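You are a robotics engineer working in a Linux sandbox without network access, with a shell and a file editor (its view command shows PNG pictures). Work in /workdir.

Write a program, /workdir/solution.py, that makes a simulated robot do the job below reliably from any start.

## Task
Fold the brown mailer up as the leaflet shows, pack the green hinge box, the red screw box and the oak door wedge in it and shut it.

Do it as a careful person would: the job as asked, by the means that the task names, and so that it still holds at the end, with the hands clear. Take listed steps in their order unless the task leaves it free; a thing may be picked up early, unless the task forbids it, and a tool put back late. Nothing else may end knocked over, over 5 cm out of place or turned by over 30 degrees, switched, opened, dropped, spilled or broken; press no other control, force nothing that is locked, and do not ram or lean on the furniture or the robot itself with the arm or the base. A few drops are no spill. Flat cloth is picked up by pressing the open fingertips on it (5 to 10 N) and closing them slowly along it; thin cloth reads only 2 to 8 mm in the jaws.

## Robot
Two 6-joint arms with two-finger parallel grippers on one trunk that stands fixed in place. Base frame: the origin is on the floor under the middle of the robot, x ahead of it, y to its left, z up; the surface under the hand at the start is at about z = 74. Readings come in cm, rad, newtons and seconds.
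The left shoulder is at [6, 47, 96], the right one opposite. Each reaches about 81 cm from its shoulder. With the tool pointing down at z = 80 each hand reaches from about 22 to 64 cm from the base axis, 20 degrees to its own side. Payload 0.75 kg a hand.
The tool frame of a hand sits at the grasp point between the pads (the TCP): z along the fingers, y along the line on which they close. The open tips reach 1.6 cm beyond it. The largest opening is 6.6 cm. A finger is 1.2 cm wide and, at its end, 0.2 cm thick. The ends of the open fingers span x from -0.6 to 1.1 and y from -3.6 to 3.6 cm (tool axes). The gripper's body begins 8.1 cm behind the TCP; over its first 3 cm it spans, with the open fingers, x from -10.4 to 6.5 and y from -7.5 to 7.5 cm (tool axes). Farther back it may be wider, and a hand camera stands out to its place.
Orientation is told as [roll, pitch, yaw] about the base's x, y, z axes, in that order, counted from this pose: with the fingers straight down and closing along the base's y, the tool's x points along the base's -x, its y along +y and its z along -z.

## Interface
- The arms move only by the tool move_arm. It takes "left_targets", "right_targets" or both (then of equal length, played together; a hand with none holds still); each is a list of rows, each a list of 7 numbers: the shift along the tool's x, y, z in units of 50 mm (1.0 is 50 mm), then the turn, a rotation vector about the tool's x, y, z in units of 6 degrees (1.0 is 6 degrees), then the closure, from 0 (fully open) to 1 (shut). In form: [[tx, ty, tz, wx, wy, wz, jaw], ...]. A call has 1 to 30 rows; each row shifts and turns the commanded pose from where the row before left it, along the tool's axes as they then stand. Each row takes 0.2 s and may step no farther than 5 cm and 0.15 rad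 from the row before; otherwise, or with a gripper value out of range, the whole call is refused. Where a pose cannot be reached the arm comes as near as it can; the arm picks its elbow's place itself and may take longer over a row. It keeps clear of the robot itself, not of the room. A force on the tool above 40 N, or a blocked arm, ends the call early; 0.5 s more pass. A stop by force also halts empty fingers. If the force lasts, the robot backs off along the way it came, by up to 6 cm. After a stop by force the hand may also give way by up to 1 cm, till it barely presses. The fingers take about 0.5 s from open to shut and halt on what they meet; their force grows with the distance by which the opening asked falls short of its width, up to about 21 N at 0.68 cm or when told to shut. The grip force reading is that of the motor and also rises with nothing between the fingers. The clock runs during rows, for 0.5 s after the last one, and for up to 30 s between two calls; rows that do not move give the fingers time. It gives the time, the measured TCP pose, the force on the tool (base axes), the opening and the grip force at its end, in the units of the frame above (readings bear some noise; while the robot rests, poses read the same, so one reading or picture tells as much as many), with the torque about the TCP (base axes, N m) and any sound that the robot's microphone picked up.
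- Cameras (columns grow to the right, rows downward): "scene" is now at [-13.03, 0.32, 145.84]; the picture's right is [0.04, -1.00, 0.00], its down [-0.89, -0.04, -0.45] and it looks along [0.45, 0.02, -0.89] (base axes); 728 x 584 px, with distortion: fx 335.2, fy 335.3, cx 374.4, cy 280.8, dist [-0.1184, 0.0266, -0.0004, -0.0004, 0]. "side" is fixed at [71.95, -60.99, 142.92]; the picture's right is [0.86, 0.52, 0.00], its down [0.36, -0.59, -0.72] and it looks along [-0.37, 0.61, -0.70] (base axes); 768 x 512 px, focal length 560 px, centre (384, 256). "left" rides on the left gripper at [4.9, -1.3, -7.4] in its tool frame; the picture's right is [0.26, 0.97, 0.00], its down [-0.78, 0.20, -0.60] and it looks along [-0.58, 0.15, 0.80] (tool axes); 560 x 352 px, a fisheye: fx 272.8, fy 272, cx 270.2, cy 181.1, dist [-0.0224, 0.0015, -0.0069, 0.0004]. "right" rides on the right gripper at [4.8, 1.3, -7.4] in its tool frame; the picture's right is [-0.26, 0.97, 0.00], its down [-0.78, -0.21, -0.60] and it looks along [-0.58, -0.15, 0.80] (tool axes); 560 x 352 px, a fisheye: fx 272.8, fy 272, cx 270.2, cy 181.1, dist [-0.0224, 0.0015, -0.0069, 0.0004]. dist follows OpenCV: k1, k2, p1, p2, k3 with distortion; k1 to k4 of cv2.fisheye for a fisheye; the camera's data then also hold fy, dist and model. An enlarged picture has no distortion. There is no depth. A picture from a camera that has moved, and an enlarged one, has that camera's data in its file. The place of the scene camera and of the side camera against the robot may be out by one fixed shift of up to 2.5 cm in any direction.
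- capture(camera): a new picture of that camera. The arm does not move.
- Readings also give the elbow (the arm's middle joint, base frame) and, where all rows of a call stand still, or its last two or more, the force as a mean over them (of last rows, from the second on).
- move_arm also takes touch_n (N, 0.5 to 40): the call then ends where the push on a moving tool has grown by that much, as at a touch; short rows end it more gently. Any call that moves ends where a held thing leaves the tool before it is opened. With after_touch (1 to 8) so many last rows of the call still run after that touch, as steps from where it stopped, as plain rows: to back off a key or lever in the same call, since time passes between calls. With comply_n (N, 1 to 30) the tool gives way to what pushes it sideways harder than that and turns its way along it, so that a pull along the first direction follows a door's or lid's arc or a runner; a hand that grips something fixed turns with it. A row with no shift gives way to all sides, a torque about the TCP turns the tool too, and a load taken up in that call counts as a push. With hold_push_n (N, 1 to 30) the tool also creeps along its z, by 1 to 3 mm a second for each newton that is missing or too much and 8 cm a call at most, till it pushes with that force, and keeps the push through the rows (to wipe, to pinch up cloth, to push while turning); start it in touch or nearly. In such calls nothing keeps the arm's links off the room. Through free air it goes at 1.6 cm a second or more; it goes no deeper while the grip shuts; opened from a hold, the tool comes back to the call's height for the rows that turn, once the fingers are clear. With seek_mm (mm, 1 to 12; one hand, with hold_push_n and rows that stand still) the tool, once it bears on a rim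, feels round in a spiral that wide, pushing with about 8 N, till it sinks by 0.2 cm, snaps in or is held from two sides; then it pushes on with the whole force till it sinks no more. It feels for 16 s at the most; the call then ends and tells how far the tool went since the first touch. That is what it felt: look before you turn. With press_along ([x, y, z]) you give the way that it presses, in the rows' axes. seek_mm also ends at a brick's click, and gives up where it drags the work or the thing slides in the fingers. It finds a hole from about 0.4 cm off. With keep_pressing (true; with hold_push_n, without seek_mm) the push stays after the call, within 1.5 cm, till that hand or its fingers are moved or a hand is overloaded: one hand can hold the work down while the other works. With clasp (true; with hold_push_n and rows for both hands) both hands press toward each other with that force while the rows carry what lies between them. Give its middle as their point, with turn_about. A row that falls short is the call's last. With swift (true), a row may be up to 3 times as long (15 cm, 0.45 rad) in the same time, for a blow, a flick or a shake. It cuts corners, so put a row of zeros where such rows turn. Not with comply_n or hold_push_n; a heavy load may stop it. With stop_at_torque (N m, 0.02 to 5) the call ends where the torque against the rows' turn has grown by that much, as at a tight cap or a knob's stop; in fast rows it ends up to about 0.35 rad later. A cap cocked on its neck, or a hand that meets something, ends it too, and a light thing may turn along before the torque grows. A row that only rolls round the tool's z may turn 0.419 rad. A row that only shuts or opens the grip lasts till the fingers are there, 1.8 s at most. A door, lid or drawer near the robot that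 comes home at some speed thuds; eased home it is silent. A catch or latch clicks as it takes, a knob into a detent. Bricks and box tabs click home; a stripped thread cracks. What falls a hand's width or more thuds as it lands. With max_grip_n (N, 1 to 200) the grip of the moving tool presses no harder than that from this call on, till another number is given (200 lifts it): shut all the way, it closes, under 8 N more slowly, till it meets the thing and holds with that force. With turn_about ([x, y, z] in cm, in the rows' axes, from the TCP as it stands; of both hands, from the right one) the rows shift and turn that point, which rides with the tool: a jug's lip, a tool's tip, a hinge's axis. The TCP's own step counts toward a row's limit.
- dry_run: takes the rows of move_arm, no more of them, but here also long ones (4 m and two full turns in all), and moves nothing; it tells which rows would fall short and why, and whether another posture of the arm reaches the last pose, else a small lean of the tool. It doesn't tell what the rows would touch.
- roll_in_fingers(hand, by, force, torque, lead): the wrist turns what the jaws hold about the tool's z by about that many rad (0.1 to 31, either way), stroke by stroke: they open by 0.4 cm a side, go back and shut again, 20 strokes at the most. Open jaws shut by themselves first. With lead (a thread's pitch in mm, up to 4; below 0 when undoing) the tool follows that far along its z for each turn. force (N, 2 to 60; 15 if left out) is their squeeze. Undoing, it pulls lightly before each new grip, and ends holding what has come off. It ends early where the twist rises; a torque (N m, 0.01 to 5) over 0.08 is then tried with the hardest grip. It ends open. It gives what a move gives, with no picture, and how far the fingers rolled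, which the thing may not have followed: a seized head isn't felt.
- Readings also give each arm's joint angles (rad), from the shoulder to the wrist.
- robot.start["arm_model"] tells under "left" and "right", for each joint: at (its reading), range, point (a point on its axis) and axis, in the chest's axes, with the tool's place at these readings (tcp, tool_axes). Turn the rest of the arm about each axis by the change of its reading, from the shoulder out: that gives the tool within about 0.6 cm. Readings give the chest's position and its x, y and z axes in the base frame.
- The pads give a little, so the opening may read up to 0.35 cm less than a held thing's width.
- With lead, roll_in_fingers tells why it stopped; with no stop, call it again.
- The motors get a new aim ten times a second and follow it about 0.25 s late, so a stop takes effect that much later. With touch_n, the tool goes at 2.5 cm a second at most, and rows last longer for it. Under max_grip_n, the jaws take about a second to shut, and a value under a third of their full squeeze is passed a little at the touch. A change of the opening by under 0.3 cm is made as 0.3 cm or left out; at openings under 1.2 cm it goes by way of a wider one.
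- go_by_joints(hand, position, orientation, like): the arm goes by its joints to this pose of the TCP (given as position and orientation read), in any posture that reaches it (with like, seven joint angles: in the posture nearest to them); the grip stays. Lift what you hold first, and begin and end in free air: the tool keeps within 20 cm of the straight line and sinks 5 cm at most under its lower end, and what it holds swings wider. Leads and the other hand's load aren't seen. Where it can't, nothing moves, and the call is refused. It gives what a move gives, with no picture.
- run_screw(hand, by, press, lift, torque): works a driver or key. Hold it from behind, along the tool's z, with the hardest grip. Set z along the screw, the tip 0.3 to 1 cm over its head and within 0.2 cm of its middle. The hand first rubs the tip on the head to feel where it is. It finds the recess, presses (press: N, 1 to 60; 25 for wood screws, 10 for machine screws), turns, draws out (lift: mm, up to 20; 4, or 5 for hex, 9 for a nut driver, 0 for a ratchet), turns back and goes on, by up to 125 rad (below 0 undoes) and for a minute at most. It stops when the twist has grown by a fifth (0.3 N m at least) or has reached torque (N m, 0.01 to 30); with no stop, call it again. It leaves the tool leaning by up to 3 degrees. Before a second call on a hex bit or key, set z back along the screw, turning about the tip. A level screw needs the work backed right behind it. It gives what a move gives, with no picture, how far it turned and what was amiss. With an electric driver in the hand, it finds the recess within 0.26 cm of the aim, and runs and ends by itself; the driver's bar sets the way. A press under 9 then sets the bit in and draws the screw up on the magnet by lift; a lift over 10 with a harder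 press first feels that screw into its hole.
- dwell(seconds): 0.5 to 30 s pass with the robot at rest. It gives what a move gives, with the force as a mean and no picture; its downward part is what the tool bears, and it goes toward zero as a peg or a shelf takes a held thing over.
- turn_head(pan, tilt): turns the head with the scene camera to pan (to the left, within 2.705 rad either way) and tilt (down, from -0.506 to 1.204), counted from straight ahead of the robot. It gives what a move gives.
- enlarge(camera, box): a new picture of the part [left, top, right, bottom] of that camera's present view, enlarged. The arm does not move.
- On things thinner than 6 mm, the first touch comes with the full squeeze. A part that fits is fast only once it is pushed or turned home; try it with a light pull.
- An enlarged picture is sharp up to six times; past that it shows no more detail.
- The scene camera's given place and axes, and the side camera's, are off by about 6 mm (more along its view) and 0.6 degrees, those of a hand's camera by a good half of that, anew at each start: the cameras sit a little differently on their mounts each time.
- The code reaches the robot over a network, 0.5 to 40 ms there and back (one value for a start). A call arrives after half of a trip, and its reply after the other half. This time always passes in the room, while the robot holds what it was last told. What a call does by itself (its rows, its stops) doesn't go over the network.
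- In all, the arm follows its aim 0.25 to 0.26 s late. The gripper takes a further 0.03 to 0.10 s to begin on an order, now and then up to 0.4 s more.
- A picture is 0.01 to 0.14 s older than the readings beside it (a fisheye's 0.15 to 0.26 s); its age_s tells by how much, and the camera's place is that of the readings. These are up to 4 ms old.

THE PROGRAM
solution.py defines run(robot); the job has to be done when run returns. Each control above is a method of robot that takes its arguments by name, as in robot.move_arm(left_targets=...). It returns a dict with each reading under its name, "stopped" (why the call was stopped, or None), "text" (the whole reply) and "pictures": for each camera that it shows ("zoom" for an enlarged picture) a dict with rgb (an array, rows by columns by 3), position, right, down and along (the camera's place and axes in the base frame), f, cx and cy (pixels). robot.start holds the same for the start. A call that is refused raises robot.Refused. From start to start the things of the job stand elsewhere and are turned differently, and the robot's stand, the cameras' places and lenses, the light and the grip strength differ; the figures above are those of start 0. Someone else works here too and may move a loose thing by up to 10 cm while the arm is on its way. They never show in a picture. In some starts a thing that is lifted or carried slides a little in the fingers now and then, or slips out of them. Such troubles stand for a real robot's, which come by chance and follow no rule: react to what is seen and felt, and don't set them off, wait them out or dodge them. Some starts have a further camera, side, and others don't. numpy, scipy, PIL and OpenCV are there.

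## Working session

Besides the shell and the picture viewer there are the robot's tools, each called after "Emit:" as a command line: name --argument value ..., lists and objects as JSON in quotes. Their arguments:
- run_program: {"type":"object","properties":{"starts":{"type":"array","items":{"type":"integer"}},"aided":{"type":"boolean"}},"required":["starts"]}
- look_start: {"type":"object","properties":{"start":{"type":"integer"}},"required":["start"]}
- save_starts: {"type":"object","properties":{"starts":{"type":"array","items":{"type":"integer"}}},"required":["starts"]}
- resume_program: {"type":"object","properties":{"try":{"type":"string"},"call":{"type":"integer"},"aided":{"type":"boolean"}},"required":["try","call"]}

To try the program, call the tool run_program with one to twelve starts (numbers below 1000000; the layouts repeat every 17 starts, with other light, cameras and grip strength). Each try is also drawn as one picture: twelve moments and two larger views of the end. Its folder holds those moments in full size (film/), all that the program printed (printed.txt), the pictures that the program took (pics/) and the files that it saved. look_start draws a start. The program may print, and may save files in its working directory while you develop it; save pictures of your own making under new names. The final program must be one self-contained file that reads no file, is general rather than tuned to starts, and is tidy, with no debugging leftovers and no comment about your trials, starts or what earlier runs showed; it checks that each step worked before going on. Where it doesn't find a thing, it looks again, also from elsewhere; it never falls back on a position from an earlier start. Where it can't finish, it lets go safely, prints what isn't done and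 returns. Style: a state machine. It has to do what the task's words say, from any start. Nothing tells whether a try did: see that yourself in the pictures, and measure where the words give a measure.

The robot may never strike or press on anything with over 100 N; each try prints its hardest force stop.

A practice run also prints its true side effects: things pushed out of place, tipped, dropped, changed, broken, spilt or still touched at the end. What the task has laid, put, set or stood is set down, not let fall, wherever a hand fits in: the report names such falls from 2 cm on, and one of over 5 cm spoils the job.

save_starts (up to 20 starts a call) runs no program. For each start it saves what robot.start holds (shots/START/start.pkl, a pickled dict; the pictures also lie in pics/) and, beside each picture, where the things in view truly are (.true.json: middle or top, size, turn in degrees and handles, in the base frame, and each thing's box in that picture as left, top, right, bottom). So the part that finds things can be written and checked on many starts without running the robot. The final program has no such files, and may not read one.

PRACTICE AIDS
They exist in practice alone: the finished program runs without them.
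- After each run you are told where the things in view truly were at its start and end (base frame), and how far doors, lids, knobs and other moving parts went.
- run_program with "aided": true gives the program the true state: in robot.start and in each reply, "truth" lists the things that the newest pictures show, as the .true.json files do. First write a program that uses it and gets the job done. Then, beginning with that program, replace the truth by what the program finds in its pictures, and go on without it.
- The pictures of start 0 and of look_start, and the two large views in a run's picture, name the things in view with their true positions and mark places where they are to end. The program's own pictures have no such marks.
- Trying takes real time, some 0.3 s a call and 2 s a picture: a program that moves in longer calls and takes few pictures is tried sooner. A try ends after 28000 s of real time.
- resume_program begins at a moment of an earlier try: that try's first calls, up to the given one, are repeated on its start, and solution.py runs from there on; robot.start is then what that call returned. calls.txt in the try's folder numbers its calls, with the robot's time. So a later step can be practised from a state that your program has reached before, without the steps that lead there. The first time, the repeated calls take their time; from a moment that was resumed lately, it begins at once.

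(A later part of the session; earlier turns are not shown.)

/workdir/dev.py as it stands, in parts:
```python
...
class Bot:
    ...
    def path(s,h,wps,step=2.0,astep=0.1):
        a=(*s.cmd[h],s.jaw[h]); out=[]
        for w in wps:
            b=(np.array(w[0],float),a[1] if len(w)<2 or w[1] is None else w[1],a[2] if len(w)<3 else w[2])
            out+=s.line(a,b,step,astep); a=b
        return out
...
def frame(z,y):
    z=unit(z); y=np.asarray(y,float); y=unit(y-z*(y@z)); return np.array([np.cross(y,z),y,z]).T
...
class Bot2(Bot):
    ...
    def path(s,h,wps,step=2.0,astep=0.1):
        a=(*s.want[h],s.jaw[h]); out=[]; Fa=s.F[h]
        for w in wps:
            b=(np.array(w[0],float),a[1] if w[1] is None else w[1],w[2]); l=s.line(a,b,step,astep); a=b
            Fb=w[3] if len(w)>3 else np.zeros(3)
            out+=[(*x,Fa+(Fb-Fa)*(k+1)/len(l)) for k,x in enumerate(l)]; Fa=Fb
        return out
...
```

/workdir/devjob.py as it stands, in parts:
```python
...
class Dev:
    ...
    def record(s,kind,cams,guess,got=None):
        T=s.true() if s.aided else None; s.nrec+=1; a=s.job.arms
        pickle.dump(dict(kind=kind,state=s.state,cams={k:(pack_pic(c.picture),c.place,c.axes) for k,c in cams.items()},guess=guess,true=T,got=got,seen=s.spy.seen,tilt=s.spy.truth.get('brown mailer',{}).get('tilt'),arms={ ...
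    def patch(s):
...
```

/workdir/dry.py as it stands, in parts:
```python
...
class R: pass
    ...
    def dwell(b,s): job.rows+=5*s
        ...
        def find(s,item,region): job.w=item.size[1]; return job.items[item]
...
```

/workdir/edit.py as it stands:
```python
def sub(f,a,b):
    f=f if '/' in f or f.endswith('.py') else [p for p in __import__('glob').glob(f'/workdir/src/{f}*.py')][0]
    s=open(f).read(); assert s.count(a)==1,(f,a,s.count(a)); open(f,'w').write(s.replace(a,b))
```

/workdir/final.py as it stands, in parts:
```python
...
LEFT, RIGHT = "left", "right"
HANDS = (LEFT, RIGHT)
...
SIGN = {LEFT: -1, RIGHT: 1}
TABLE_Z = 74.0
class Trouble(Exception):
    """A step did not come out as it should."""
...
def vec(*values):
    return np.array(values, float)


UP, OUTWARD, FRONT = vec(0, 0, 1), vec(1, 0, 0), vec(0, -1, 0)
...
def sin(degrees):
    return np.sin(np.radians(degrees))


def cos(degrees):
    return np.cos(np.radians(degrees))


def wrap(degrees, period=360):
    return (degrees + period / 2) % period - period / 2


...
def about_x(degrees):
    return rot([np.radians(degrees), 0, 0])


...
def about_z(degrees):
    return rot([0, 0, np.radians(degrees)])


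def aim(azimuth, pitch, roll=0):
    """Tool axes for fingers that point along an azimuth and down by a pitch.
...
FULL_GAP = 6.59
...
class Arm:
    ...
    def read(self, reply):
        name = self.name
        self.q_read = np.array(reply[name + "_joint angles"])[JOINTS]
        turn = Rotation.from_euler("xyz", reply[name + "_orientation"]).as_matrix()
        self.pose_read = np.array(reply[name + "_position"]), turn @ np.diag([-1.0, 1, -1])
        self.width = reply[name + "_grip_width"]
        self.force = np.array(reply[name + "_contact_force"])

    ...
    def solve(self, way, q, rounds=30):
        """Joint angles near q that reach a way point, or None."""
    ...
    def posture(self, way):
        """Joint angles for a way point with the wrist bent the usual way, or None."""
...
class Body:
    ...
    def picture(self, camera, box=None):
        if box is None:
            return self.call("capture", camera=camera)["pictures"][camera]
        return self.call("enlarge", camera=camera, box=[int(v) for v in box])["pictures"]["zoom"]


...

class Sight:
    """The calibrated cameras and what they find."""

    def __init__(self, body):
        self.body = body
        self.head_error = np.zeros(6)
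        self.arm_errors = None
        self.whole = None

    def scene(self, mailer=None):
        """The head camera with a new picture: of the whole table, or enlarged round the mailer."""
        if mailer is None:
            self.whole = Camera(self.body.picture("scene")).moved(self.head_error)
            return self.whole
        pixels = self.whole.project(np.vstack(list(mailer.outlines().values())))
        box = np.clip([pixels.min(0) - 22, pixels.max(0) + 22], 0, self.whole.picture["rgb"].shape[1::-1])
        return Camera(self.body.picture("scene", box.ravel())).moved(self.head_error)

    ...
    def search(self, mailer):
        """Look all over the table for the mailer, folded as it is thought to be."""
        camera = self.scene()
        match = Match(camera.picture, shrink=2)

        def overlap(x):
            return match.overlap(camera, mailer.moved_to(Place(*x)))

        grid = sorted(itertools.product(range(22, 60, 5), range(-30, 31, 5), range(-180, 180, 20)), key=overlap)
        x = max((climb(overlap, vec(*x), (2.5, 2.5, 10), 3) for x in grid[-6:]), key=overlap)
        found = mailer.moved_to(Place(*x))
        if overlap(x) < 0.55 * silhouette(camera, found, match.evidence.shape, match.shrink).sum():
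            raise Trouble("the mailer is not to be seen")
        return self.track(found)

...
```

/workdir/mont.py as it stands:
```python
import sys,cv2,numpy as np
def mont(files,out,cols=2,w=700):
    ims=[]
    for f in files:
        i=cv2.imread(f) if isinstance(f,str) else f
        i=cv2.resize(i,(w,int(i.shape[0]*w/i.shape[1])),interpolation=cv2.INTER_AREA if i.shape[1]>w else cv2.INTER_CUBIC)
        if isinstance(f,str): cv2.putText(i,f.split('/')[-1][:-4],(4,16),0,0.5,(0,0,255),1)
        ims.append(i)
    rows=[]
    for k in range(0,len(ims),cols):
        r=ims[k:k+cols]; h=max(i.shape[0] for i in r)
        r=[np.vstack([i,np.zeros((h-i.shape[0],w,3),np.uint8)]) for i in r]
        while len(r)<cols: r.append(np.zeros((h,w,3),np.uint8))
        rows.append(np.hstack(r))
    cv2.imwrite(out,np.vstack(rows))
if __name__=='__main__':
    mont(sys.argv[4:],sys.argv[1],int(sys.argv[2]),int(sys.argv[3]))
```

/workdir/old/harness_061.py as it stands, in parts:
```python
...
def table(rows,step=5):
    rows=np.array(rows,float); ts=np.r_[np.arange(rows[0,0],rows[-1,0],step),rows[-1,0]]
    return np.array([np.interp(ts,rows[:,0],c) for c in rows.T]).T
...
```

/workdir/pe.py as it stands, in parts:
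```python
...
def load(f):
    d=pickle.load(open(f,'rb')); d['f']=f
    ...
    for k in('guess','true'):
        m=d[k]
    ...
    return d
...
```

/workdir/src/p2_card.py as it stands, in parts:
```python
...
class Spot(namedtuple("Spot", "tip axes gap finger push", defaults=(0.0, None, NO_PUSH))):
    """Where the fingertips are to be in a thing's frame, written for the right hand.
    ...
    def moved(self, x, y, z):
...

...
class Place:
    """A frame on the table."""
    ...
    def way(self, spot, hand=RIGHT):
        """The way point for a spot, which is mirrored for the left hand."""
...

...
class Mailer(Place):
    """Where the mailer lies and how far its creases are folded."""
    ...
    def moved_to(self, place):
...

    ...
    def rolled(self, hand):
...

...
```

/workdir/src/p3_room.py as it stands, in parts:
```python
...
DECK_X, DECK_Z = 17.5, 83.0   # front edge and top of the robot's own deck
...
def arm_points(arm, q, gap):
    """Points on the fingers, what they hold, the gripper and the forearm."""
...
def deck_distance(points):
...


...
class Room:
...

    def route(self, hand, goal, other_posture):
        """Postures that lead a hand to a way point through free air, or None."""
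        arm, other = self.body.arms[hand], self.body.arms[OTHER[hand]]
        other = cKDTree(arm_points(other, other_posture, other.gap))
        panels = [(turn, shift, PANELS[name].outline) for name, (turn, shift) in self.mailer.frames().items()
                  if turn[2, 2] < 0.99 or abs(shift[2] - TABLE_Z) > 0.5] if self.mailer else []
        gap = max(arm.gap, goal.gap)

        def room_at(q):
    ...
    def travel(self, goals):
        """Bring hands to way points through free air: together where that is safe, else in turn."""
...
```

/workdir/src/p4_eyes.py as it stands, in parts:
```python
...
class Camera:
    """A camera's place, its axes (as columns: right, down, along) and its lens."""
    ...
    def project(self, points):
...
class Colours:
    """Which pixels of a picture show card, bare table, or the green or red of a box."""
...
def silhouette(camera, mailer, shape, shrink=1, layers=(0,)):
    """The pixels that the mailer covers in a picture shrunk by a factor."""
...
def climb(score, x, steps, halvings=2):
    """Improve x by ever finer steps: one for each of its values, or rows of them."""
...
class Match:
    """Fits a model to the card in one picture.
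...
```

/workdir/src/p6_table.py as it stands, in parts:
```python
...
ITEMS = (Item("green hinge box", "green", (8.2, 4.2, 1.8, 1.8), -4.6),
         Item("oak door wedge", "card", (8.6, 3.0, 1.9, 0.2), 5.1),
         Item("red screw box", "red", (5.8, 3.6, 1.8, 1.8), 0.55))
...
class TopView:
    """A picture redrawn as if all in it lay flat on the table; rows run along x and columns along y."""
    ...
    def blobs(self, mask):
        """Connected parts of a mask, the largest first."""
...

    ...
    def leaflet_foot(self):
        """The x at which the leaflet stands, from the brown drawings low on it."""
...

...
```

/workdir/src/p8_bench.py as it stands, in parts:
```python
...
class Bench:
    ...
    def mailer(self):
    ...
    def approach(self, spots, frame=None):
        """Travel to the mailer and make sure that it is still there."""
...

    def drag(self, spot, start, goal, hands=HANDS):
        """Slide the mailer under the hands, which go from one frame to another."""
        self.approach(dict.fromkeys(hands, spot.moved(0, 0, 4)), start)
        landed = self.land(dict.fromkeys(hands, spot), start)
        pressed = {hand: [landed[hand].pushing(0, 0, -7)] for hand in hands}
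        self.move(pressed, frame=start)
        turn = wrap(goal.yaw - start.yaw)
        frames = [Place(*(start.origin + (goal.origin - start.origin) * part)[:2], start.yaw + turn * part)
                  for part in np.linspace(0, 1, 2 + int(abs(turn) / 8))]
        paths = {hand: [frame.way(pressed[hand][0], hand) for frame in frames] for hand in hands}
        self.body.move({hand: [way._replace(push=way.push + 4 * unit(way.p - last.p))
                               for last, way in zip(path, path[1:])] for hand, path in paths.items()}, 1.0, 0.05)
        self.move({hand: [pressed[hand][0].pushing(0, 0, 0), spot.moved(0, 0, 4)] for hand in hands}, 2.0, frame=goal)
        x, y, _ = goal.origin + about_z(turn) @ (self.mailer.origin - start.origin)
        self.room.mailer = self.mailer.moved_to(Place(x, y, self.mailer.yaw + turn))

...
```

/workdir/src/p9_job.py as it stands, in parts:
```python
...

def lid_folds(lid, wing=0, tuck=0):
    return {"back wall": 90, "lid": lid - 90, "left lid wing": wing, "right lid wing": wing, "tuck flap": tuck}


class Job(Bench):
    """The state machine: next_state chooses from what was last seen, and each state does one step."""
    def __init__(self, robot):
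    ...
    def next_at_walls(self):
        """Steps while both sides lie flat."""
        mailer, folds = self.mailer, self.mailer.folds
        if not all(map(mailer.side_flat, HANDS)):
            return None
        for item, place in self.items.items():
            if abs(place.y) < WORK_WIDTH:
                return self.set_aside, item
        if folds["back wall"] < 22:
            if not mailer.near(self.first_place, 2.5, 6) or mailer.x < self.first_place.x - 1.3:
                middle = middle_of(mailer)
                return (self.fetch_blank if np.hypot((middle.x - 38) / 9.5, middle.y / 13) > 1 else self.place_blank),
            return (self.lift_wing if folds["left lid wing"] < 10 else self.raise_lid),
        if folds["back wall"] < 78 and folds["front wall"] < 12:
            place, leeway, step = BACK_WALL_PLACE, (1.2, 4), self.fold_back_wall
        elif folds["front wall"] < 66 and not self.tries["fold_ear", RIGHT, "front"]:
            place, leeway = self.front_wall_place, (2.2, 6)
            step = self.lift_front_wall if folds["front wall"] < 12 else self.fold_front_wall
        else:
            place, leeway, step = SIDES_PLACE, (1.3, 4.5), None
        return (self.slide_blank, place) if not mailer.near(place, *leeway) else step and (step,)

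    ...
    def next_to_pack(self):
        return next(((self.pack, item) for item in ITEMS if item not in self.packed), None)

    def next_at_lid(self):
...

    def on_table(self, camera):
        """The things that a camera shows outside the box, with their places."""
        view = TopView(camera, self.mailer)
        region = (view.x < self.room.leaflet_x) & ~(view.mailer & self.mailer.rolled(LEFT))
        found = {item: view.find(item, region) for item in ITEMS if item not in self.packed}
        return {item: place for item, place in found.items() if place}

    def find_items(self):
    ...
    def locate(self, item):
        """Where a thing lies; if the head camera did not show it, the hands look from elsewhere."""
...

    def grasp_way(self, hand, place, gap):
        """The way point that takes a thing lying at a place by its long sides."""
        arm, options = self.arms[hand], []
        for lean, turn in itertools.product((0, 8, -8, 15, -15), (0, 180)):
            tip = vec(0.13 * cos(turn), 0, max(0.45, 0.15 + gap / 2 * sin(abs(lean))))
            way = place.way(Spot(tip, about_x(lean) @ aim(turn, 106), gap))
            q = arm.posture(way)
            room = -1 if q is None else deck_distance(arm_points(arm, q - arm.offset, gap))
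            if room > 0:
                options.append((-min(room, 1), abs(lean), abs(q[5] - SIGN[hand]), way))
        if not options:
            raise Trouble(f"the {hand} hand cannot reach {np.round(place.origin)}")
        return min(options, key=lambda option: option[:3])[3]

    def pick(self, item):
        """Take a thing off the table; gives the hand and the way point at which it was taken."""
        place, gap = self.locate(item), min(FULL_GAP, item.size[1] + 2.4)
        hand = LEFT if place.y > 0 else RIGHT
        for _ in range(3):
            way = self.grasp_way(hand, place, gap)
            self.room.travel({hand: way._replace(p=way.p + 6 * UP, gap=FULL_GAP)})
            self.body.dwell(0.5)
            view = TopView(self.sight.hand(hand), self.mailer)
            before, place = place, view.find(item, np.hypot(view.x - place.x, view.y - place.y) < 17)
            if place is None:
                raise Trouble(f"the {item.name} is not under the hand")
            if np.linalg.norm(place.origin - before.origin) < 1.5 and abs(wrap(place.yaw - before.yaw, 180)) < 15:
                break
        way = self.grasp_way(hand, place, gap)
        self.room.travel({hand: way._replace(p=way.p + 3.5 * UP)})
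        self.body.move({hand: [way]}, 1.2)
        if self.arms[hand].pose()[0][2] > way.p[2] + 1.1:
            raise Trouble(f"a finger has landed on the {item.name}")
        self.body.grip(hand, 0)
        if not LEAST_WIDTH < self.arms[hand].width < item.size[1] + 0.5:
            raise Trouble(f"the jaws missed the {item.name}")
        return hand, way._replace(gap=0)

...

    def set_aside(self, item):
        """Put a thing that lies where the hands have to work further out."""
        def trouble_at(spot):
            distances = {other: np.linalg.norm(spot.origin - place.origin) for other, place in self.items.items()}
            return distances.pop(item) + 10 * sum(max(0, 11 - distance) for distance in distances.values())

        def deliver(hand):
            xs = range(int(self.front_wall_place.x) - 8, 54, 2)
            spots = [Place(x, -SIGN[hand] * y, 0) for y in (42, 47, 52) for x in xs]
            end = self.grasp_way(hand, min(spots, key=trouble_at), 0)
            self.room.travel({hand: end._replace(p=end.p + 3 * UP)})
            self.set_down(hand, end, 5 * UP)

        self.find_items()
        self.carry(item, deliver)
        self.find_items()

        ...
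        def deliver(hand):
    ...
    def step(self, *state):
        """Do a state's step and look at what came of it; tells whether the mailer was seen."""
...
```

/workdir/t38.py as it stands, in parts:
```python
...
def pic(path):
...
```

View /workdir/v/a.png

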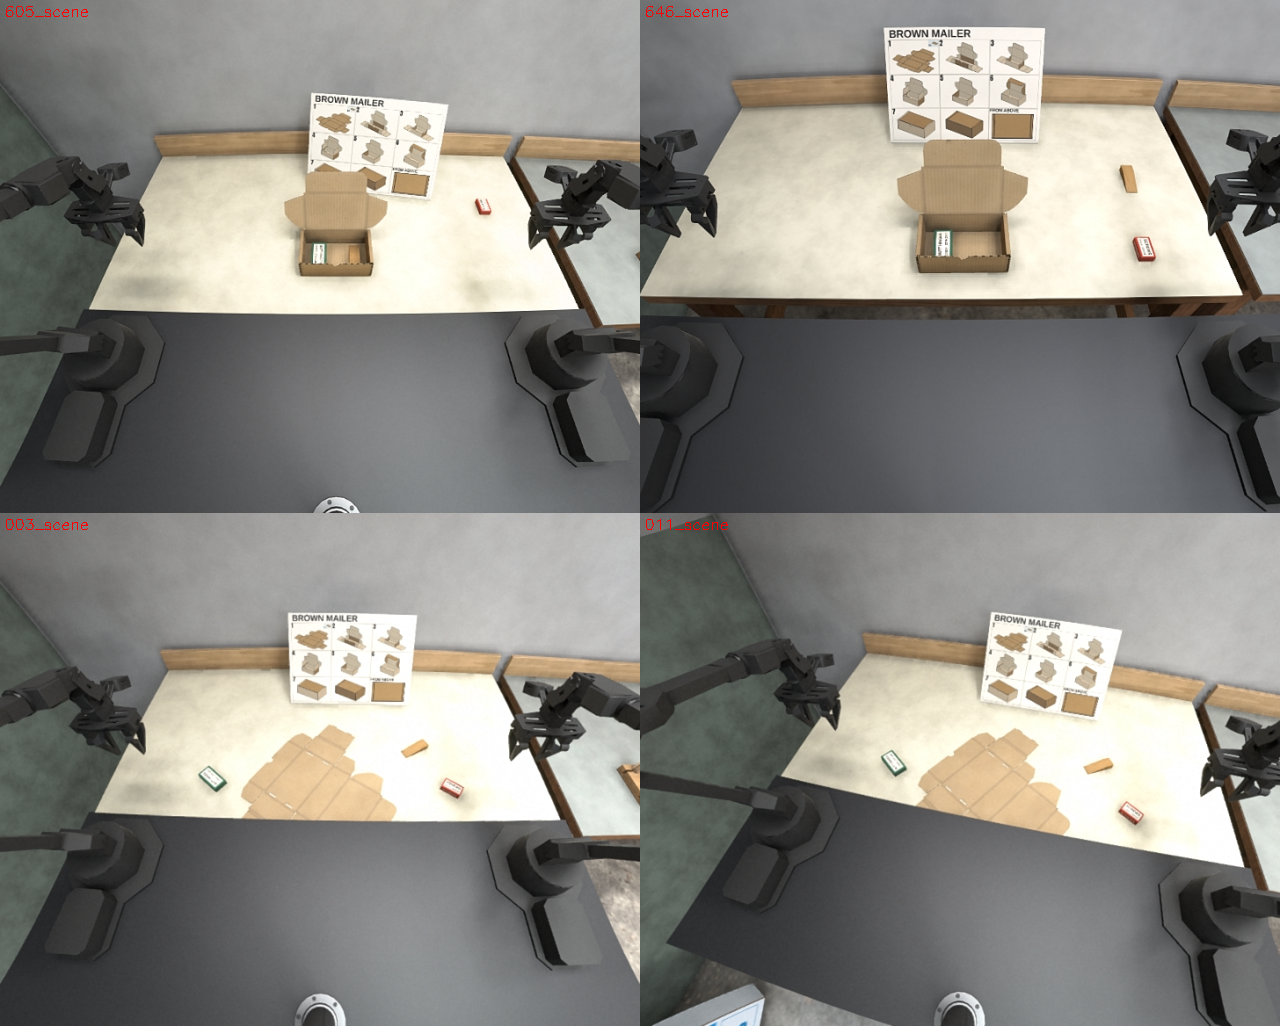

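```bash
cd /workdir && export OMP_NUM_THREADS=1 && cat > t41.py <<'EOF'
from t38 import *
import glob,time
for r in sorted(glob.glob('runs/08[134]_start*')):
  for f in sorted(glob.glob(r+'/pics/00[1-9]_scene.png'))+sorted(glob.glob(r+'/pics/01[0-9]_scene.png')):
    camera=Camera(pic(f[:-4])); mailer=Mailer(0,0,0); match=Match(camera.picture,shrink=2)
    def overlap(x): return match.overlap(camera, mailer.moved_to(Place(*x)))
    grid = sorted(itertools.product(range(22, 60, 5), range(-30, 31, 5), range(-180, 180, 20)), key=overlap)
    xs=[climb(overlap, vec(*x), (2.5, 2.5, 10), 3) for x in grid[-6:]]; x=max(xs,key=overlap)
    sil=silhouette(camera, mailer.moved_to(Place(*x)), match.evidence.shape, match.shrink)
    blank=mailer.moved_to(Place(*x)); v=TopView(camera,blank)
    dr=[b for b in v.blobs(v.masks['card']&(v.x>52)&(abs(v.y)<40)) if b.sum()>48*25]
    foot=v.leaflet_foot(); dr=[b for b in dr if v.x[b].min()<foot+8]
    print(f[5:22],x,'ratio %.2f'%(overlap(x)/sil.sum()),'of seen %.2f'%(overlap(x)/(np.abs(match.evidence)*sil).sum()),'foot %.1f'%foot,[(round(v.y[b].min()),round(v.y[b].max())) for b in dr],flush=True)
EOF
python3 t41.py
```

```text
081_start17/pics/ [  31.06  -11.88 -120.  ] ratio 0.76 of seen 0.88 foot 62.3 [(-32, -19), (-16, -6)]
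081_start18/pics/ [51.69 -1.88 87.5 ] ratio 0.85 of seen 0.88 foot 70.5 [(-33, -20), (-18, -7)]
081_start22/pics/ [ 29.81  -5.62 -80.  ] ratio 0.76 of seen 0.92 foot 66.3 [(-31, -18), (-16, -5)]
081_start25/pics/ [ 30.75 -16.88 -55.  ] ratio 0.78 of seen 0.95 foot 63.7 [(-36, -22), (-19, -8), (-4, 6)]
081_start30/pics/ [39.5   4.06 32.5 ] ratio 0.93 of seen 0.97 foot 75.9 [(-21, -8), (-5, 6), (10, 20)]
081_start32/pics/ [ 36.38   9.06 146.25] ratio 0.68 of seen 0.95 foot 68.5 [(-28, -15), (-13, -2)]
083_start18/pics/ [52.   -1.25 87.5 ] ratio 0.86 of seen 0.88 foot 70.5 [(-33, -20), (-18, -7)]
083_start20/pics/ [ 30.12  -7.5  -70.  ] ratio 0.77 of seen 0.93 foot 62.1 [(-16, -3), (0, 10)]
083_start24/pics/ [ 33.25   0.   -67.5 ] ratio 0.79 of seen 0.87 foot 67.1 [(-21, -8), (-5, 5)]
083_start25/pics/ [ 30.75 -16.88 -55.  ] ratio 0.78 of seen 0.96 foot 63.7 [(-36, -22), (-19, -8), (-4, 6)]
083_start26/pics/ [ 29.5   -1.56 -62.5 ] ratio 0.75 of seen 0.93 foot 65.5 [(-26, -14), (-11, -1), (4, 14)]
083_start28/pics/ [  31.38   -2.19 -102.5 ] ratio 0.80 of seen 0.86 foot 64.9 [(-22, -10), (-7, 3)]
083_start31/pics/ [ 31.69 -19.06 -76.25] ratio 0.83 of seen 0.89 foot 63.5 [(-38, -24), (-23, -12)]
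083_start33/pics/ [ 24.19  -5.31 -87.5 ] ratio 0.61 of seen 0.90 foot 59.5 [(-34, -20), (-18, -8)]
084_start19/pics/ [ 32.94 -11.25 -72.5 ] ratio 0.79 of seen 0.86 foot 66.7 [(-40, -27), (-25, -15)]
084_start21/pics/ [ 33.56  -8.12 -72.5 ] ratio 0.82 of seen 0.85 foot 57.7 [(-34, -21), (-19, -8)]
084_start23/pics/ [ 31.06  -7.81 -98.75] ratio 0.83 of seen 0.89 foot 63.5 [(-31, -18), (-16, -5)]
084_start27/pics/ [  35.75   -4.69 -108.75] ratio 0.87 of seen 0.89 foot 62.3 [(-29, -16), (-13, -3)]
084_start29/pics/ [  35.44   -7.5  -110.  ] ratio 0.89 of seen 0.93 foot 64.7 [(-31, -18), (-15, -5)]
084_start34/pics/ [  30.75  -11.25 -120.  ] ratio 0.76 of seen 0.88 foot 61.7 [(-31, -18), (-16, -6)]
084_start35/pics/ [49.81 -1.88 90.  ] ratio 0.89 of seen 0.92 foot 69.5 [(-34, -21), (-19, -8)]
084_start39/pics/ [ 30.44  -5.31 -78.75] ratio 0.77 of seen 0.92 foot 67.5 [(-31, -18), (-15, -5)]
084_start47/pics/ [41.69  5.   33.75] ratio 0.88 of seen 0.95 foot 77.7 [(-20, -7), (-4, 7)]
084_start49/pics/ [ 34.81   8.75 147.5 ] ratio 0.55 of seen 0.62 foot 64.3 [(-28, -15), (-13, -2), (2, 12)]
084_start49/pics/ [ 34.5    8.75 146.25] ratio 0.56 of seen 0.66 foot 64.3 [(-29, -15), (-13, -2), (2, 12)]
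```

```bash
cd /workdir && export OMP_NUM_THREADS=1 && cat > t42.py <<'EOF'
from harness import *
d=pickle.load(open('runs/083_start25/ck_25.pkl','rb')); job=d['job']; arm=job.arms[RIGHT]
print('shoulder',arm.points[:2])
for pitch in (106,90,75,60,50):
  for z in (0.5,4,7,10):
    ok=[r for r in range(5,85) if arm.posture(Place(6+r,-47,0).way(Spot(vec(0,0,z),aim(0,pitch))))is not None] if 0 else None
    lo,hi=40,90
    while hi-lo>0.5:
        m=(lo+hi)/2
        if arm.posture(Place(6+m,-47,0).way(Spot(vec(0,0,z),aim(0,pitch)))) is not None: lo=m
        else: hi=m
    print(f'pitch {pitch} z {z}: r<={lo:.0f}',end='; ')
  print()
EOF
python3 t42.py
```

```text
shoulder [[  6.01 -47.01  91.21]
 [  6.01 -47.01  96.01]]
pitch 106 z 0.5: r<=53; pitch 106 z 4: r<=54; pitch 106 z 7: r<=54; pitch 106 z 10: r<=54; 
pitch 90 z 0.5: r<=60; pitch 90 z 4: r<=60; pitch 90 z 7: r<=60; pitch 90 z 10: r<=60; 
pitch 75 z 0.5: r<=65; pitch 75 z 4: r<=65; pitch 75 z 7: r<=65; pitch 75 z 10: r<=65; 
pitch 60 z 0.5: r<=70; pitch 60 z 4: r<=70; pitch 60 z 7: r<=70; pitch 60 z 10: r<=71; 
pitch 50 z 0.5: r<=72; pitch 50 z 4: r<=73; pitch 50 z 7: r<=74; pitch 50 z 10: r<=74; 
```

```bash
cd /workdir && export OMP_NUM_THREADS=1 && cat > t43.py <<'EOF'
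from t38 import *
import glob
for r in sorted(glob.glob('runs/08[134]_start*')):
    f=sorted(glob.glob(r+'/pics/00[1-9]_scene.png'))[0]
    camera=Camera(pic(f[:-4])); rgb=camera.picture['rgb']; c=Colours(rgb)
    lab=cv2.connectedComponentsWithStats(((c.warmth>0.12)&(c.light>-0.6)).astype(np.uint8))
    v=TopView(camera,Mailer(0,0,0)); px=camera.project(np.array([[x,y,74] for x in range(28,45) for y in range(-15,5)],float)).round().astype(int)
    w=c.warmth[px[:,1],px[:,0]]; k=w>0.1; sel=px[k]
    tb=camera.project(np.array([[x,y,74] for x in range(28,60) for y in list(range(-58,58,2))],float)).round().astype(int); tw=c.warmth[tb[:,1],tb[:,0]]; tb=tb[(tw<0.12)&(c.light[tb[:,1],tb[:,0]]>-0.5)]
    print(r[5:],'card rgb',np.median(rgb[sel[:,1],sel[:,0]],0),'warmth',np.percentile(w[k],[10,50,90]),'table',np.median(rgb[tb[:,1],tb[:,0]],0),np.percentile(c.warmth[tb[:,1],tb[:,0]],[2,50,98]))
    if 'start49' in r:
        img=rgb[...,::-1].copy()//3; img[c.table]=150; img[c.card]=(0,160,255); cv2.imwrite('v/a.png',np.hstack([img[130:400,80:680]]))
EOF
python3 t43.py
```

```text
081_start17 card rgb [213.5 192.  151. ] warmth [0.26 0.27 0.29] table [239. 244. 224.] [-0.06  0.    0.04]
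081_start18 card rgb [193. 170. 134.] warmth [0.26 0.27 0.29] table [223. 224. 205.] [-0.05  0.    0.03]
081_start22 card rgb [204. 172. 132.] warmth [0.25 0.27 0.28] table [235. 225. 201.] [-0.05  0.    0.04]
081_start25 card rgb [230. 195. 145.] warmth [0.31 0.32 0.34] table [251. 240. 213.] [-0.05  0.04  0.09]
081_start30 card rgb [188. 168. 130.] warmth [0.27 0.29 0.31] table [214. 218. 201.] [-0.06 -0.    0.05]
081_start32 card rgb [190. 165. 127.] warmth [0.27 0.29 0.3 ] table [218. 216. 194.] [-0.06  0.01  0.04]
083_start18 card rgb [193. 170. 133.] warmth [0.26 0.27 0.29] table [223. 224. 205.] [-0.05  0.    0.03]
083_start20 card rgb [219. 181. 138.] warmth [0.27 0.28 0.29] table [246. 231. 205.] [-0.09  0.01  0.04]
083_start24 card rgb [215.  194.  158.5] warmth [0.26 0.28 0.29] table [243. 247. 236.] [-0.03  0.01  0.05]
083_start25 card rgb [230. 195. 145.] warmth [0.31 0.33 0.34] table [251. 240. 213.] [-0.05  0.04  0.09]
083_start26 card rgb [229. 198. 159.] warmth [0.3  0.32 0.34] table [252. 251. 235.] [-0.03  0.05  0.09]
083_start28 card rgb [212. 185. 142.] warmth [0.27 0.29 0.3 ] table [235. 233. 209.] [-0.04  0.01  0.06]
083_start31 card rgb [227. 196. 159.] warmth [0.27 0.29 0.31] table [253. 248. 235.] [-0.05  0.02  0.06]
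083_start33 card rgb [217. 186. 148.] warmth [0.26 0.27 0.28] table [243. 238. 221.] [-0.05  0.    0.04]
084_start19 card rgb [216. 192. 150.] warmth [0.29 0.3  0.32] table [239. 241. 219.] [-0.04  0.04  0.07]
084_start21 card rgb [231. 199. 154.] warmth [0.29 0.3  0.31] table [251. 244. 222.] [-0.06  0.03  0.07]
084_start23 card rgb [193. 181. 149.] warmth [0.25 0.27 0.28] table [218. 230. 220.] [-0.03  0.    0.03]
084_start27 card rgb [210.  182.  145.5] warmth [0.27 0.29 0.3 ] table [231. 227. 213.] [-0.06  0.01  0.05]
084_start29 card rgb [205. 170. 129.] warmth [0.27 0.29 0.3 ] table [225. 212. 187.] [-0.05  0.02  0.05]
084_start34 card rgb [221. 197. 156.] warmth [0.29 0.31 0.32] table [250. 252. 231.] [-0.03  0.05  0.07]
084_start35 card rgb [202. 186. 152.] warmth [0.24 0.26 0.27] table [229. 236. 224.] [-0.02  0.    0.03]
084_start39 card rgb [229. 200. 157.] warmth [0.28 0.29 0.3 ] table [254. 252. 233.] [-0.07  0.01  0.06]
084_start47 card rgb [212. 183. 145.] warmth [0.24 0.26 0.27] table [251. 243. 224.] [-0.08 -0.    0.03]
084_start49 card rgb [238. 206. 161.] warmth [0.33 0.37 0.38] table [255. 254. 245.] [-0.02  0.02  0.12]
```

View /workdir/v/a.png

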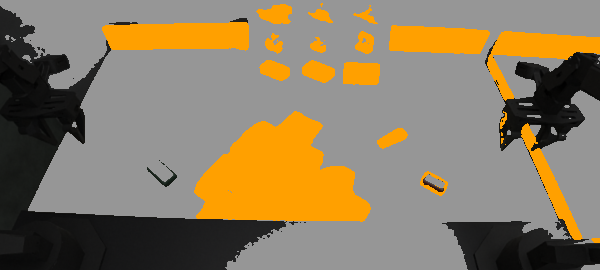

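```bash
cd /workdir && ls runs/084_start47/pics | grep png | awk -F_ '$1>150 && $1<215' | tr '\n' ' '
```

```text
154_scene.png 157_left.png 158_right.png 159_zoom.png 163_zoom.png 172_left.png 173_right.png 174_zoom.png 180_scene.png 181_zoom.png 184_left.png 185_right.png 186_zoom.png 189_zoom.png 199_left.png 200_right.png 201_zoom.png 204_left.png 205_right.png 206_zoom.png 209_zoom.png 
```

```bash
cd /workdir && p=runs/084_start47/pics; python3 mont.py v/a.png 3 420 $p/163_zoom.png $p/172_left.png $p/173_right.png $p/174_zoom.png $p/180_scene.png $p/181_zoom.png
```

```text
(no output)
```

View /workdir/v/a.png

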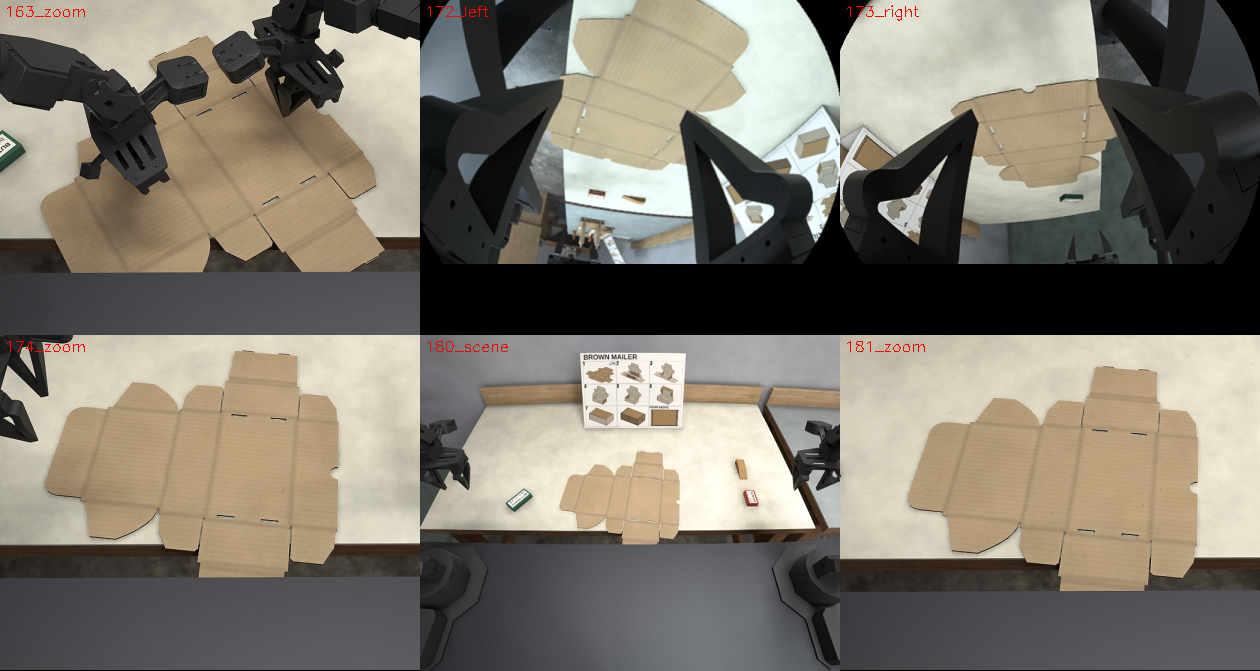

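```bash
cd /workdir && export OMP_NUM_THREADS=1 && grep -n "leaflet" src/*.py dry.py devjob.py | cut -c1-170; cat dry.py
```

```text
src/p3_room.py:63:        self.leaflet_x = 60.0
src/p3_room.py:69:                ((points - vec(self.leaflet_x, 0, TABLE_Z)) @ slope(180 - LEAFLET_LEAN)).min(),
src/p6_table.py:62:    def leaflet_foot(self):
src/p6_table.py:63:        """The x at which the leaflet stands, from the brown drawings low on it."""
src/p9_job.py:139:        """Find the blank, the leaflet, the table's edge and the things to pack."""
src/p9_job.py:145:        self.room.mailer, self.room.leaflet_x = blank, view.leaflet_foot()
src/p9_job.py:146:        self.first_place = Place(np.clip(self.room.leaflet_x - 30.5, 31.5, 34.5), 0, SQUARE)
src/p9_job.py:409:        region = (view.x < self.room.leaflet_x) & ~(view.mailer & self.mailer.rolled(LEFT))
dry.py:25:    T=truth(n); m=T['brown mailer']; job.room.mailer=Mailer(*m['centre'][:2],m['yaw']); job.room.leaflet_x=foot
devjob.py:27:        pickle.dump(dict(kind=kind,state=s.state,cams={k:(pack_pic(c.picture),c.place,c.axes) for k,c in cams.items()},guess=guess,true=T,got=got,seen=s.spy.
"""Kinematic dry run of the states: python3 dry.py [dx dy dyaw] """
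from harness import *
import time,traceback
from t6 import truth
class R: pass
def make(n=6,dev=(0,0,0),foot=62):
    r=R(); r.start=start_of(n); job=Job(r); job.worst={}; job.rows=0; job.Q={h:[] for h in HANDS}
    def play(b,paths,**kw):
        N=max(map(len,paths.values())); job.rows+=N+2.5
        for k in sorted(set(range(0,N,2))|{N-1}):
            qs={h:paths[h][min(k,len(paths[h])-1)][0] if h in paths else b.arms[h].q for h in HANDS}
            gs={h:paths[h][min(k,len(paths[h])-1)][1] if h in paths else b.arms[h].gap for h in HANDS}
            for h in paths: job.Q[h].append(qs[h])
            for h in paths:
                a=b.arms[h]; push=paths[h][min(k,len(paths[h])-1)][2]; qc=qs[h]+a.chain(qs[h])[2][:3].T@push/100/JOINT_STIFFNESS+JOINT_SLACK*np.sign(a.chain(qs[h])[2][:3].T@push)
                for key,v in clear(b.arms,{h:qc},gs,None,foot).items():
                    if key[1]=='deck': job.worst[key]=min(job.worst.get(key,9),v)
            for key,v in clear(b.arms,qs,gs,None,foot).items(): job.worst[key]=min(job.worst.get(key,9),v)
        for h,p in paths.items(): a=b.arms[h]; a.q,a.gap,a.push=p[-1]; a.q_read=a.q; a.width=max(a.gap,job.w)
    job.w=0.2; Body.play=play; job.body.clicks=4
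    def dwell(b,s): job.rows+=5*s
    Body.dwell=dwell; Sight.track=Sight.inspect=lambda s,m,*a:m
    def land(b,spots,frame=None): b.move({h:[s] for h,s in spots.items()},frame=frame); return spots
    Bench.land=land; job.sight.arm_errors={}
    T=truth(n); m=T['brown mailer']; job.room.mailer=Mailer(*m['centre'][:2],m['yaw']); job.room.leaflet_x=foot
    job.first_place=Place(np.clip(foot-30.5,31.5,34.5)+dev[0],dev[1],-90+dev[2]); job.front_wall_place=Place(39.5+dev[0],dev[1],-90+dev[2]); S.SIDES_PLACE=Place(38.6+dev[0],dev[1],-90+dev[2]); S.SQUARE=-90+dev[2]
    job.items={i:Place(*T[i.name]['centre'][:2],T[i.name]['yaw']) for i in ITEMS}
    Job.find_items=lambda j:j.stand_aside(); Sight.hand=lambda s,h:None
    class TV:
        def __init__(s,*a): s.x=s.y=0
        def find(s,item,region): job.w=item.size[1]; return job.items[item]
    S.TopView=TV; S.box_floor=lambda *a:np.random.rand(50,3)*3
    job.stand_aside(); return job
def go(job,quiet=False):
    while st:=job.next_state():
        name=st[0].__name__,*st[1:]; job.tries[name]+=1; job.worst={}; job.rows=0; job.Q={h:[] for h in HANDS}; t=time.time(); job.w=0.2; msg=''
        if job.tries[name]>3: break
        try: st[0](*st[1:]); job.inspect()
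        except Trouble as e: msg='TROUBLE '+str(e)+' '+str([f.lineno for f in traceback.extract_tb(e.__traceback__) if 'p9' in f.filename])
        if name[0]=='set_aside': job.items[st[1]]=Place(*job.arms[LEFT if job.items[st[1]].y>0 else RIGHT].pose()[0][:1],43*np.sign(job.items[st[1]].y),0)
        Q=np.array(job.Q[LEFT]+job.Q[RIGHT]); rp=report(job.worst,0.6)
        if len(Q) and (msg or rp or not quiet): print(' '.join(getattr(a,'name',a if isinstance(a,str) else '') for a in name),'%.0fs cpu%.1f'%(job.rows/5,time.time()-t),'q4min %.2f'%Q[:,4].min(),rp,msg)
        if msg: print(msg); break
if __name__=='__main__':
    a=list(map(float,sys.argv[1:])); go(make(int(a[0]) if a else 6,a[1:4] or (0,0,0)),len(a)>1)
```

```bash
cd /workdir && export OMP_NUM_THREADS=1 && python3 - <<'EOF'
from edit import sub
# deck
sub('p7','''class Sight:
    """The calibrated cameras''','''def black_out_deck(camera):
    """Paint over the robot's own deck, which may look as pale as the table."""
    edge = camera.project([(DECK_X - 1, y, DECK_Z) for y in range(-70, 71, 10)])
    outline = np.vstack([edge, edge[::-1] + (0, 3000)]).astype(np.int32)
    camera.picture = camera.picture | {"rgb": cv2.fillPoly(camera.picture["rgb"].copy(), [outline], (0, 0, 0))}
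    return camera


class Sight:
    """The calibrated cameras''')
sub('p7','self.whole = Camera(self.body.picture("scene")).moved(self.head_error)','self.whole = black_out_deck(Camera(self.body.picture("scene")).moved(self.head_error))')
sub('p7','return Camera(self.body.picture("scene", box.ravel())).moved(self.head_error)','return black_out_deck(Camera(self.body.picture("scene", box.ravel())).moved(self.head_error))')
sub('p7','if overlap(x) < 0.55 * silhouette','if overlap(x) < 0.5 * silhouette')
# leaflet
sub('p3','self.leaflet_x = 60.0','self.leaflet = Place(60, 0, 0)')
sub('p3','(points - vec(self.leaflet_x, 0, TABLE_Z))','(points - self.leaflet.origin)')
sub('p6','''        """The x at which the leaflet stands, from the brown drawings low on it."""
        drawings = self.masks["card"] & (self.x > 52) & (np.abs(self.y) < 40)
        return min((self.x[blob].min() for blob in self.blobs(drawings) if blob.sum() > 48 * self.SCALE ** 2),
                   default=80) - 2.5
''','''        """The middle of the leaflet's foot, from the brown drawings low on it."""
        drawings = self.blobs(self.masks["card"] & (self.x > 52) & (np.abs(self.y) < 45))
        corners = [(self.x[blob].min(), self.y[blob].min()) for blob in drawings if blob.sum() > 48 * self.SCALE ** 2]
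        nearest = min((x for x, _ in corners), default=80)
        return Place(nearest - 2.5, min((y for x, y in corners if x < nearest + 8), default=-22) + 22, 0)
''')
sub('p9','self.room.mailer, self.room.leaflet_x = blank','self.room.mailer, self.room.leaflet = blank')
sub('p9','np.clip(self.room.leaflet_x - 30.5','np.clip(self.room.leaflet.x - 30.5')
sub('p9','''    def on_table(self, camera):
        """The things that a camera shows outside the box, with their places."""
        view = TopView(camera, self.mailer)
        region = (view.x < self.room.leaflet_x) & ~(view.mailer & self.mailer.rolled(LEFT))
        found = {item: view.find(item, region) for item in ITEMS if item not in self.packed}
''','''    def open_table(self, view):
        """The part of a view that shows neither the leaflet nor the box."""
        behind, aside = view.x - self.room.leaflet.x, np.abs(view.y - self.room.leaflet.y)
        return (behind < 15 * (aside > 26)) & ~(view.mailer & self.mailer.rolled(LEFT))

    def on_table(self, camera):
        """The things that a camera shows outside the box, with their places."""
        view = TopView(camera, self.mailer)
        found = {item: view.find(item, self.open_table(view)) for item in ITEMS if item not in self.packed}
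''')
# reach
sub('p3','''    def route(self, hand, goal, other_posture):''','''    def ease(self, hand, way):
        """How well a hand gets at a way point from above, the more the better; None if it does not."""
        arm = self.body.arms[hand]
        q = arm.posture(way)
        if q is None or arm.solve(way._replace(p=way.p + vec(1, 0, 11)), q) is None:
            return None
        room = deck_distance(arm_points(arm, q - arm.offset, way.gap))
        return 10 * min(room, 1) - 0.1 * abs(q[5] - SIGN[hand]) if room > 0 else None

    def route(self, hand, goal, other_posture):''')
s=open('src/p9_job.py').read()
a=s.index('    def grasp_way(self'); b=s.index('        self.room.travel({hand: way._replace(p=way.p + 3.5 * UP)})')
s=s[:a]+'''    def grasp_ways(self, item, place):
        """The way points that take a thing lying at a place by its long sides, the best one last."""
        gap, options = min(FULL_GAP, item.size[1] + 2.4), []
        for lean, turn in itertools.product((0, 8, -8, 15, -15), (0, 180)):
            tip = vec(0.13 * cos(turn), 0, max(0.45, 0.15 + gap / 2 * sin(abs(lean))))
            way = place.way(Spot(tip, about_x(lean) @ aim(turn, 106), gap))
            ease = self.room.ease(hand_at(place), way)
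            if ease is not None:
                options.append((ease - 0.1 * abs(lean), way))
        return [way for _, way in sorted(options, key=lambda option: option[0])]

    def grasp_way(self, item, place):
        ways = self.grasp_ways(item, place)
        if not ways:
            raise Trouble(f"the jaws cannot get at the {item.name}")
        return ways[-1]

    def free_place(self, item):
        """The nearest place for a thing that is beside the work, within easy reach and clear of the others."""
        def trouble_at(spot):
            distances = {other: np.linalg.norm(spot.origin - place.origin) for other, place in self.items.items()}
            return distances.pop(item) + 10 * sum(max(0, 11 - distance) for distance in distances.values())

        xs, side = range(int(self.front_wall_place.x) - 8, 50, 2), -SIGN[hand_at(self.items[item])]
        return min((Place(x, side * y, 0) for y in (42, 47, 52) for x in xs), key=trouble_at)

    def draw_in(self, item):
        """Slide a thing that the jaws cannot get at toward a free place, under the fingertips."""
        self.find_items()
        place = self.locate(item)
        hand, away = hand_at(place), place.origin - self.free_place(item).origin
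        start = Place(place.x, place.y, np.degrees(np.arctan2(-away[0], away[1])))
        goal = Place(*(place.origin - min(9, np.linalg.norm(away)) * start.axes[:, 1])[:2], start.yaw)
        for pitch, roll in itertools.product((66, 80, 54), (0, 180)):
            spot = Spot(UP * np.mean(item.size[2:]), aim(90, pitch, roll), 1.4)
            if all(self.room.ease(hand, frame.way(spot, hand)) is not None for frame in (start, goal)):
                self.travel({hand: spot.moved(0, 0, 4)}, start)
                self.slide(spot, start, goal, [hand])
                return self.find_items()
        raise Trouble(f"the {item.name} is out of reach")

    def pick(self, item):
        """Take a thing off the table; gives the hand and the way point at which it was taken."""
        place = self.locate(item)
        hand = hand_at(place)
        for _ in range(3):
            way = self.grasp_way(item, place)
            self.room.travel({hand: way._replace(p=way.p + 6 * UP, gap=FULL_GAP)})
            self.body.dwell(0.5)
            view = TopView(self.sight.hand(hand), self.mailer)
            near = np.hypot(view.x - place.x, view.y - place.y) < 17
            before, place = place, view.find(item, near & self.open_table(view))
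            if place is None:
                raise Trouble(f"the {item.name} is not under the hand")
            self.items[item] = place
            if np.linalg.norm(place.origin - before.origin) < 1.5 and abs(wrap(place.yaw - before.yaw, 180)) < 15:
                break
        way = self.grasp_way(item, place)
'''+s[b:]
a=s.index('''        def trouble_at(spot):''',s.index('def set_aside')); b=s.index('            self.room.travel({hand: end._replace(p=end.p + 3 * UP)})')
s=s[:a]+'''        def deliver(hand):
            end = self.grasp_way(item, self.free_place(item))._replace(gap=0)
'''+s[b:]
open('src/p9_job.py','w').write(s)
sub('p9','''def lid_folds(''','''def hand_at(place):
    return LEFT if place.y > 0 else RIGHT


def lid_folds(''')
sub('p9','return self.set_aside, item\n','return self.next_for_thing(self.set_aside, item)\n')
sub('p9','''        return next(((self.pack, item) for item in ITEMS if item not in self.packed), None)
''','''        return next((self.next_for_thing(self.pack, item) for item in ITEMS if item not in self.packed), None)

    def next_for_thing(self, step, item):
        """A step that picks a thing up, unless the thing had better be slid elsewhere first."""
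        stuck = self.tries[step.__name__, item] > 2 + 2 * self.tries["draw_in", item]
        awkward = item in self.items and (stuck or not self.grasp_ways(item, self.items[item]))
        return (self.draw_in if awkward else step), item
''')
sub('p8','''    def drag(self, spot, start, goal, hands=HANDS):
        """Slide the mailer under the hands, which go from one frame to another."""
        self.approach(dict.fromkeys(hands, spot.moved(0, 0, 4)), start)
''','''    def slide(self, spot, start, goal, hands):
        """Press on what lies under the hands and take it along from one frame to another."""
''')
sub('p8','''        x, y, _ = goal.origin + about_z(turn)''','''
    def drag(self, spot, start, goal, hands=HANDS):
        """Slide the mailer."""
        self.approach(dict.fromkeys(hands, spot.moved(0, 0, 4)), start)
        self.slide(spot, start, goal, hands)
        turn = wrap(goal.yaw - start.yaw)
        x, y, _ = goal.origin + about_z(turn)''')
sub('dry.py','job.room.leaflet_x=foot','job.room.leaflet=Place(foot,0,0)')
sub('dry.py','def __init__(s,*a): s.x=s.y=0','def __init__(s,*a): s.x=s.y=0; s.mailer=np.False_')
sub('devjob.py','s.job.room.leaflet_x','s.job.room.leaflet.x')
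EOF
python3 dry.py 8 2>&1 | head -8; cat > t44.py <<'EOF'
from harness import *
import time
d=pickle.load(open('runs/083_start25/ck_25.pkl','rb')); job=d['job']; job.room.leaflet=Place(64,0,0)
t=time.time()
for item in ITEMS[1:2]:
  for y in (-15,-30,-45,-57):
    row=''
    for x in (19,21,23,25,50,54,57,60,63,66,69):
        n=sum(bool(job.grasp_ways(item,Place(x,y,yaw))) for yaw in (0,45,90,135))
        job.items={item:Place(x,y,0)}; place=job.items[item]; hand=RIGHT; away=place.origin-job.free_place(item).origin
        start = Place(place.x, place.y, np.degrees(np.arctan2(-away[0], away[1])))
        goal = Place(*(place.origin - min(9, np.linalg.norm(away)) * start.axes[:, 1])[:2], start.yaw)
        ok=[(p,r) for p,r in itertools.product((66,80,54),(0,180)) if all(job.room.ease(hand,f.way(Spot(UP,aim(90,p,r),1.4),hand)) is not None for f in (start,goal))][:1]
        row+=f' x{x}:{n}{ok[0] if ok else "--"}'
    print(y,row.replace(', ','/'),flush=True)
t=time.time(); job.grasp_ways(item,Place(40,-42,10)); print(time.time()-t); t=time.time(); job.grasp_ways(item,Place(66,-42,10)); print(time.time()-t)
EOF
python3 t44.py
```

```text
set_aside green hinge box 19s cpu1.3 q4min 0.79  
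fetch_blank 18s cpu0.7 q4min 0.60  
place_blank 13s cpu0.5 q4min 0.57  
lift_wing 22s cpu0.6 q4min 0.63 l.rail/right arm=0.6 
raise_lid 44s cpu1.2 q4min 0.77  
slide_blank  10s cpu0.5 q4min 0.55  
fold_back_wall 36s cpu1.0 q4min 0.67  
lift_front_wall 21s cpu0.9 q4min 0.69  
-15  x19:1-- x21:3-- x23:4-- x25:4(66/0) x50:4(66/0) x54:4(66/0) x57:4(66/0) x60:4(66/0) x63:4(66/0) x66:0(54/0) x69:0--
-30  x19:1-- x21:4(66/0) x23:4(66/0) x25:4(66/0) x50:4(66/0) x54:4(66/0) x57:4(66/0) x60:4(66/0) x63:4(66/0) x66:4(66/0) x69:4(66/0)
-45  x19:1(66/180) x21:4(66/0) x23:4(66/0) x25:4(66/0) x50:4(66/0) x54:4(66/0) x57:4(66/0) x60:4(66/0) x63:4(66/0) x66:4(66/0) x69:4(66/0)
-57  x19:1(66/0) x21:4(66/0) x23:4(66/0) x25:4(66/0) x50:4(66/0) x54:4(66/0) x57:4(66/0) x60:4(66/0) x63:4(66/0) x66:4(66/0) x69:4(66/0)
0.2311718463897705
0.8311567306518555
```

```bash
cd /workdir && export OMP_NUM_THREADS=1 && python3 - <<'EOF'
from edit import sub
sub('p9','''            if ease is not None:
                options''','''            low_enough = tip[2] + item.size[1] / 2 * sin(abs(lean)) < np.mean(item.size[2:]) - 0.2
            if ease is not None and low_enough:
                options''')
EOF
grep "pack " runs/083_start33/log.txt | cut -c1-40
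cat > solution.py <<'EOF'
import sys; sys.path.insert(0,'/workdir')
from devjob import *
def tweak(job):
    job.room.leaflet=Place(job.room.leaflet_x,-12,0)
    goals={ITEMS[0]:(-7,6),ITEMS[1]:(9,-3),ITEMS[2]:(9,0)}
    Job.free_place=lambda j,item:Place(j.items[item].x+goals[item][0],j.items[item].y+goals[item][1],0)
    Job.next_for_thing=lambda j,step,item:((j.draw_in if not j.tries['draw_in',item] else step),item)
def run(robot): Dev(robot,ck=('083_start33',25),tweak=tweak,until=lambda l,k:l.startswith('fold_wings') or k>36).run()
EOF
```

```text
[25] @465 pack green hinge box t883: B=9
[26] @491 pack oak door wedge t927: B=91
[27] @518 pack red screw box t969: B=91 
```

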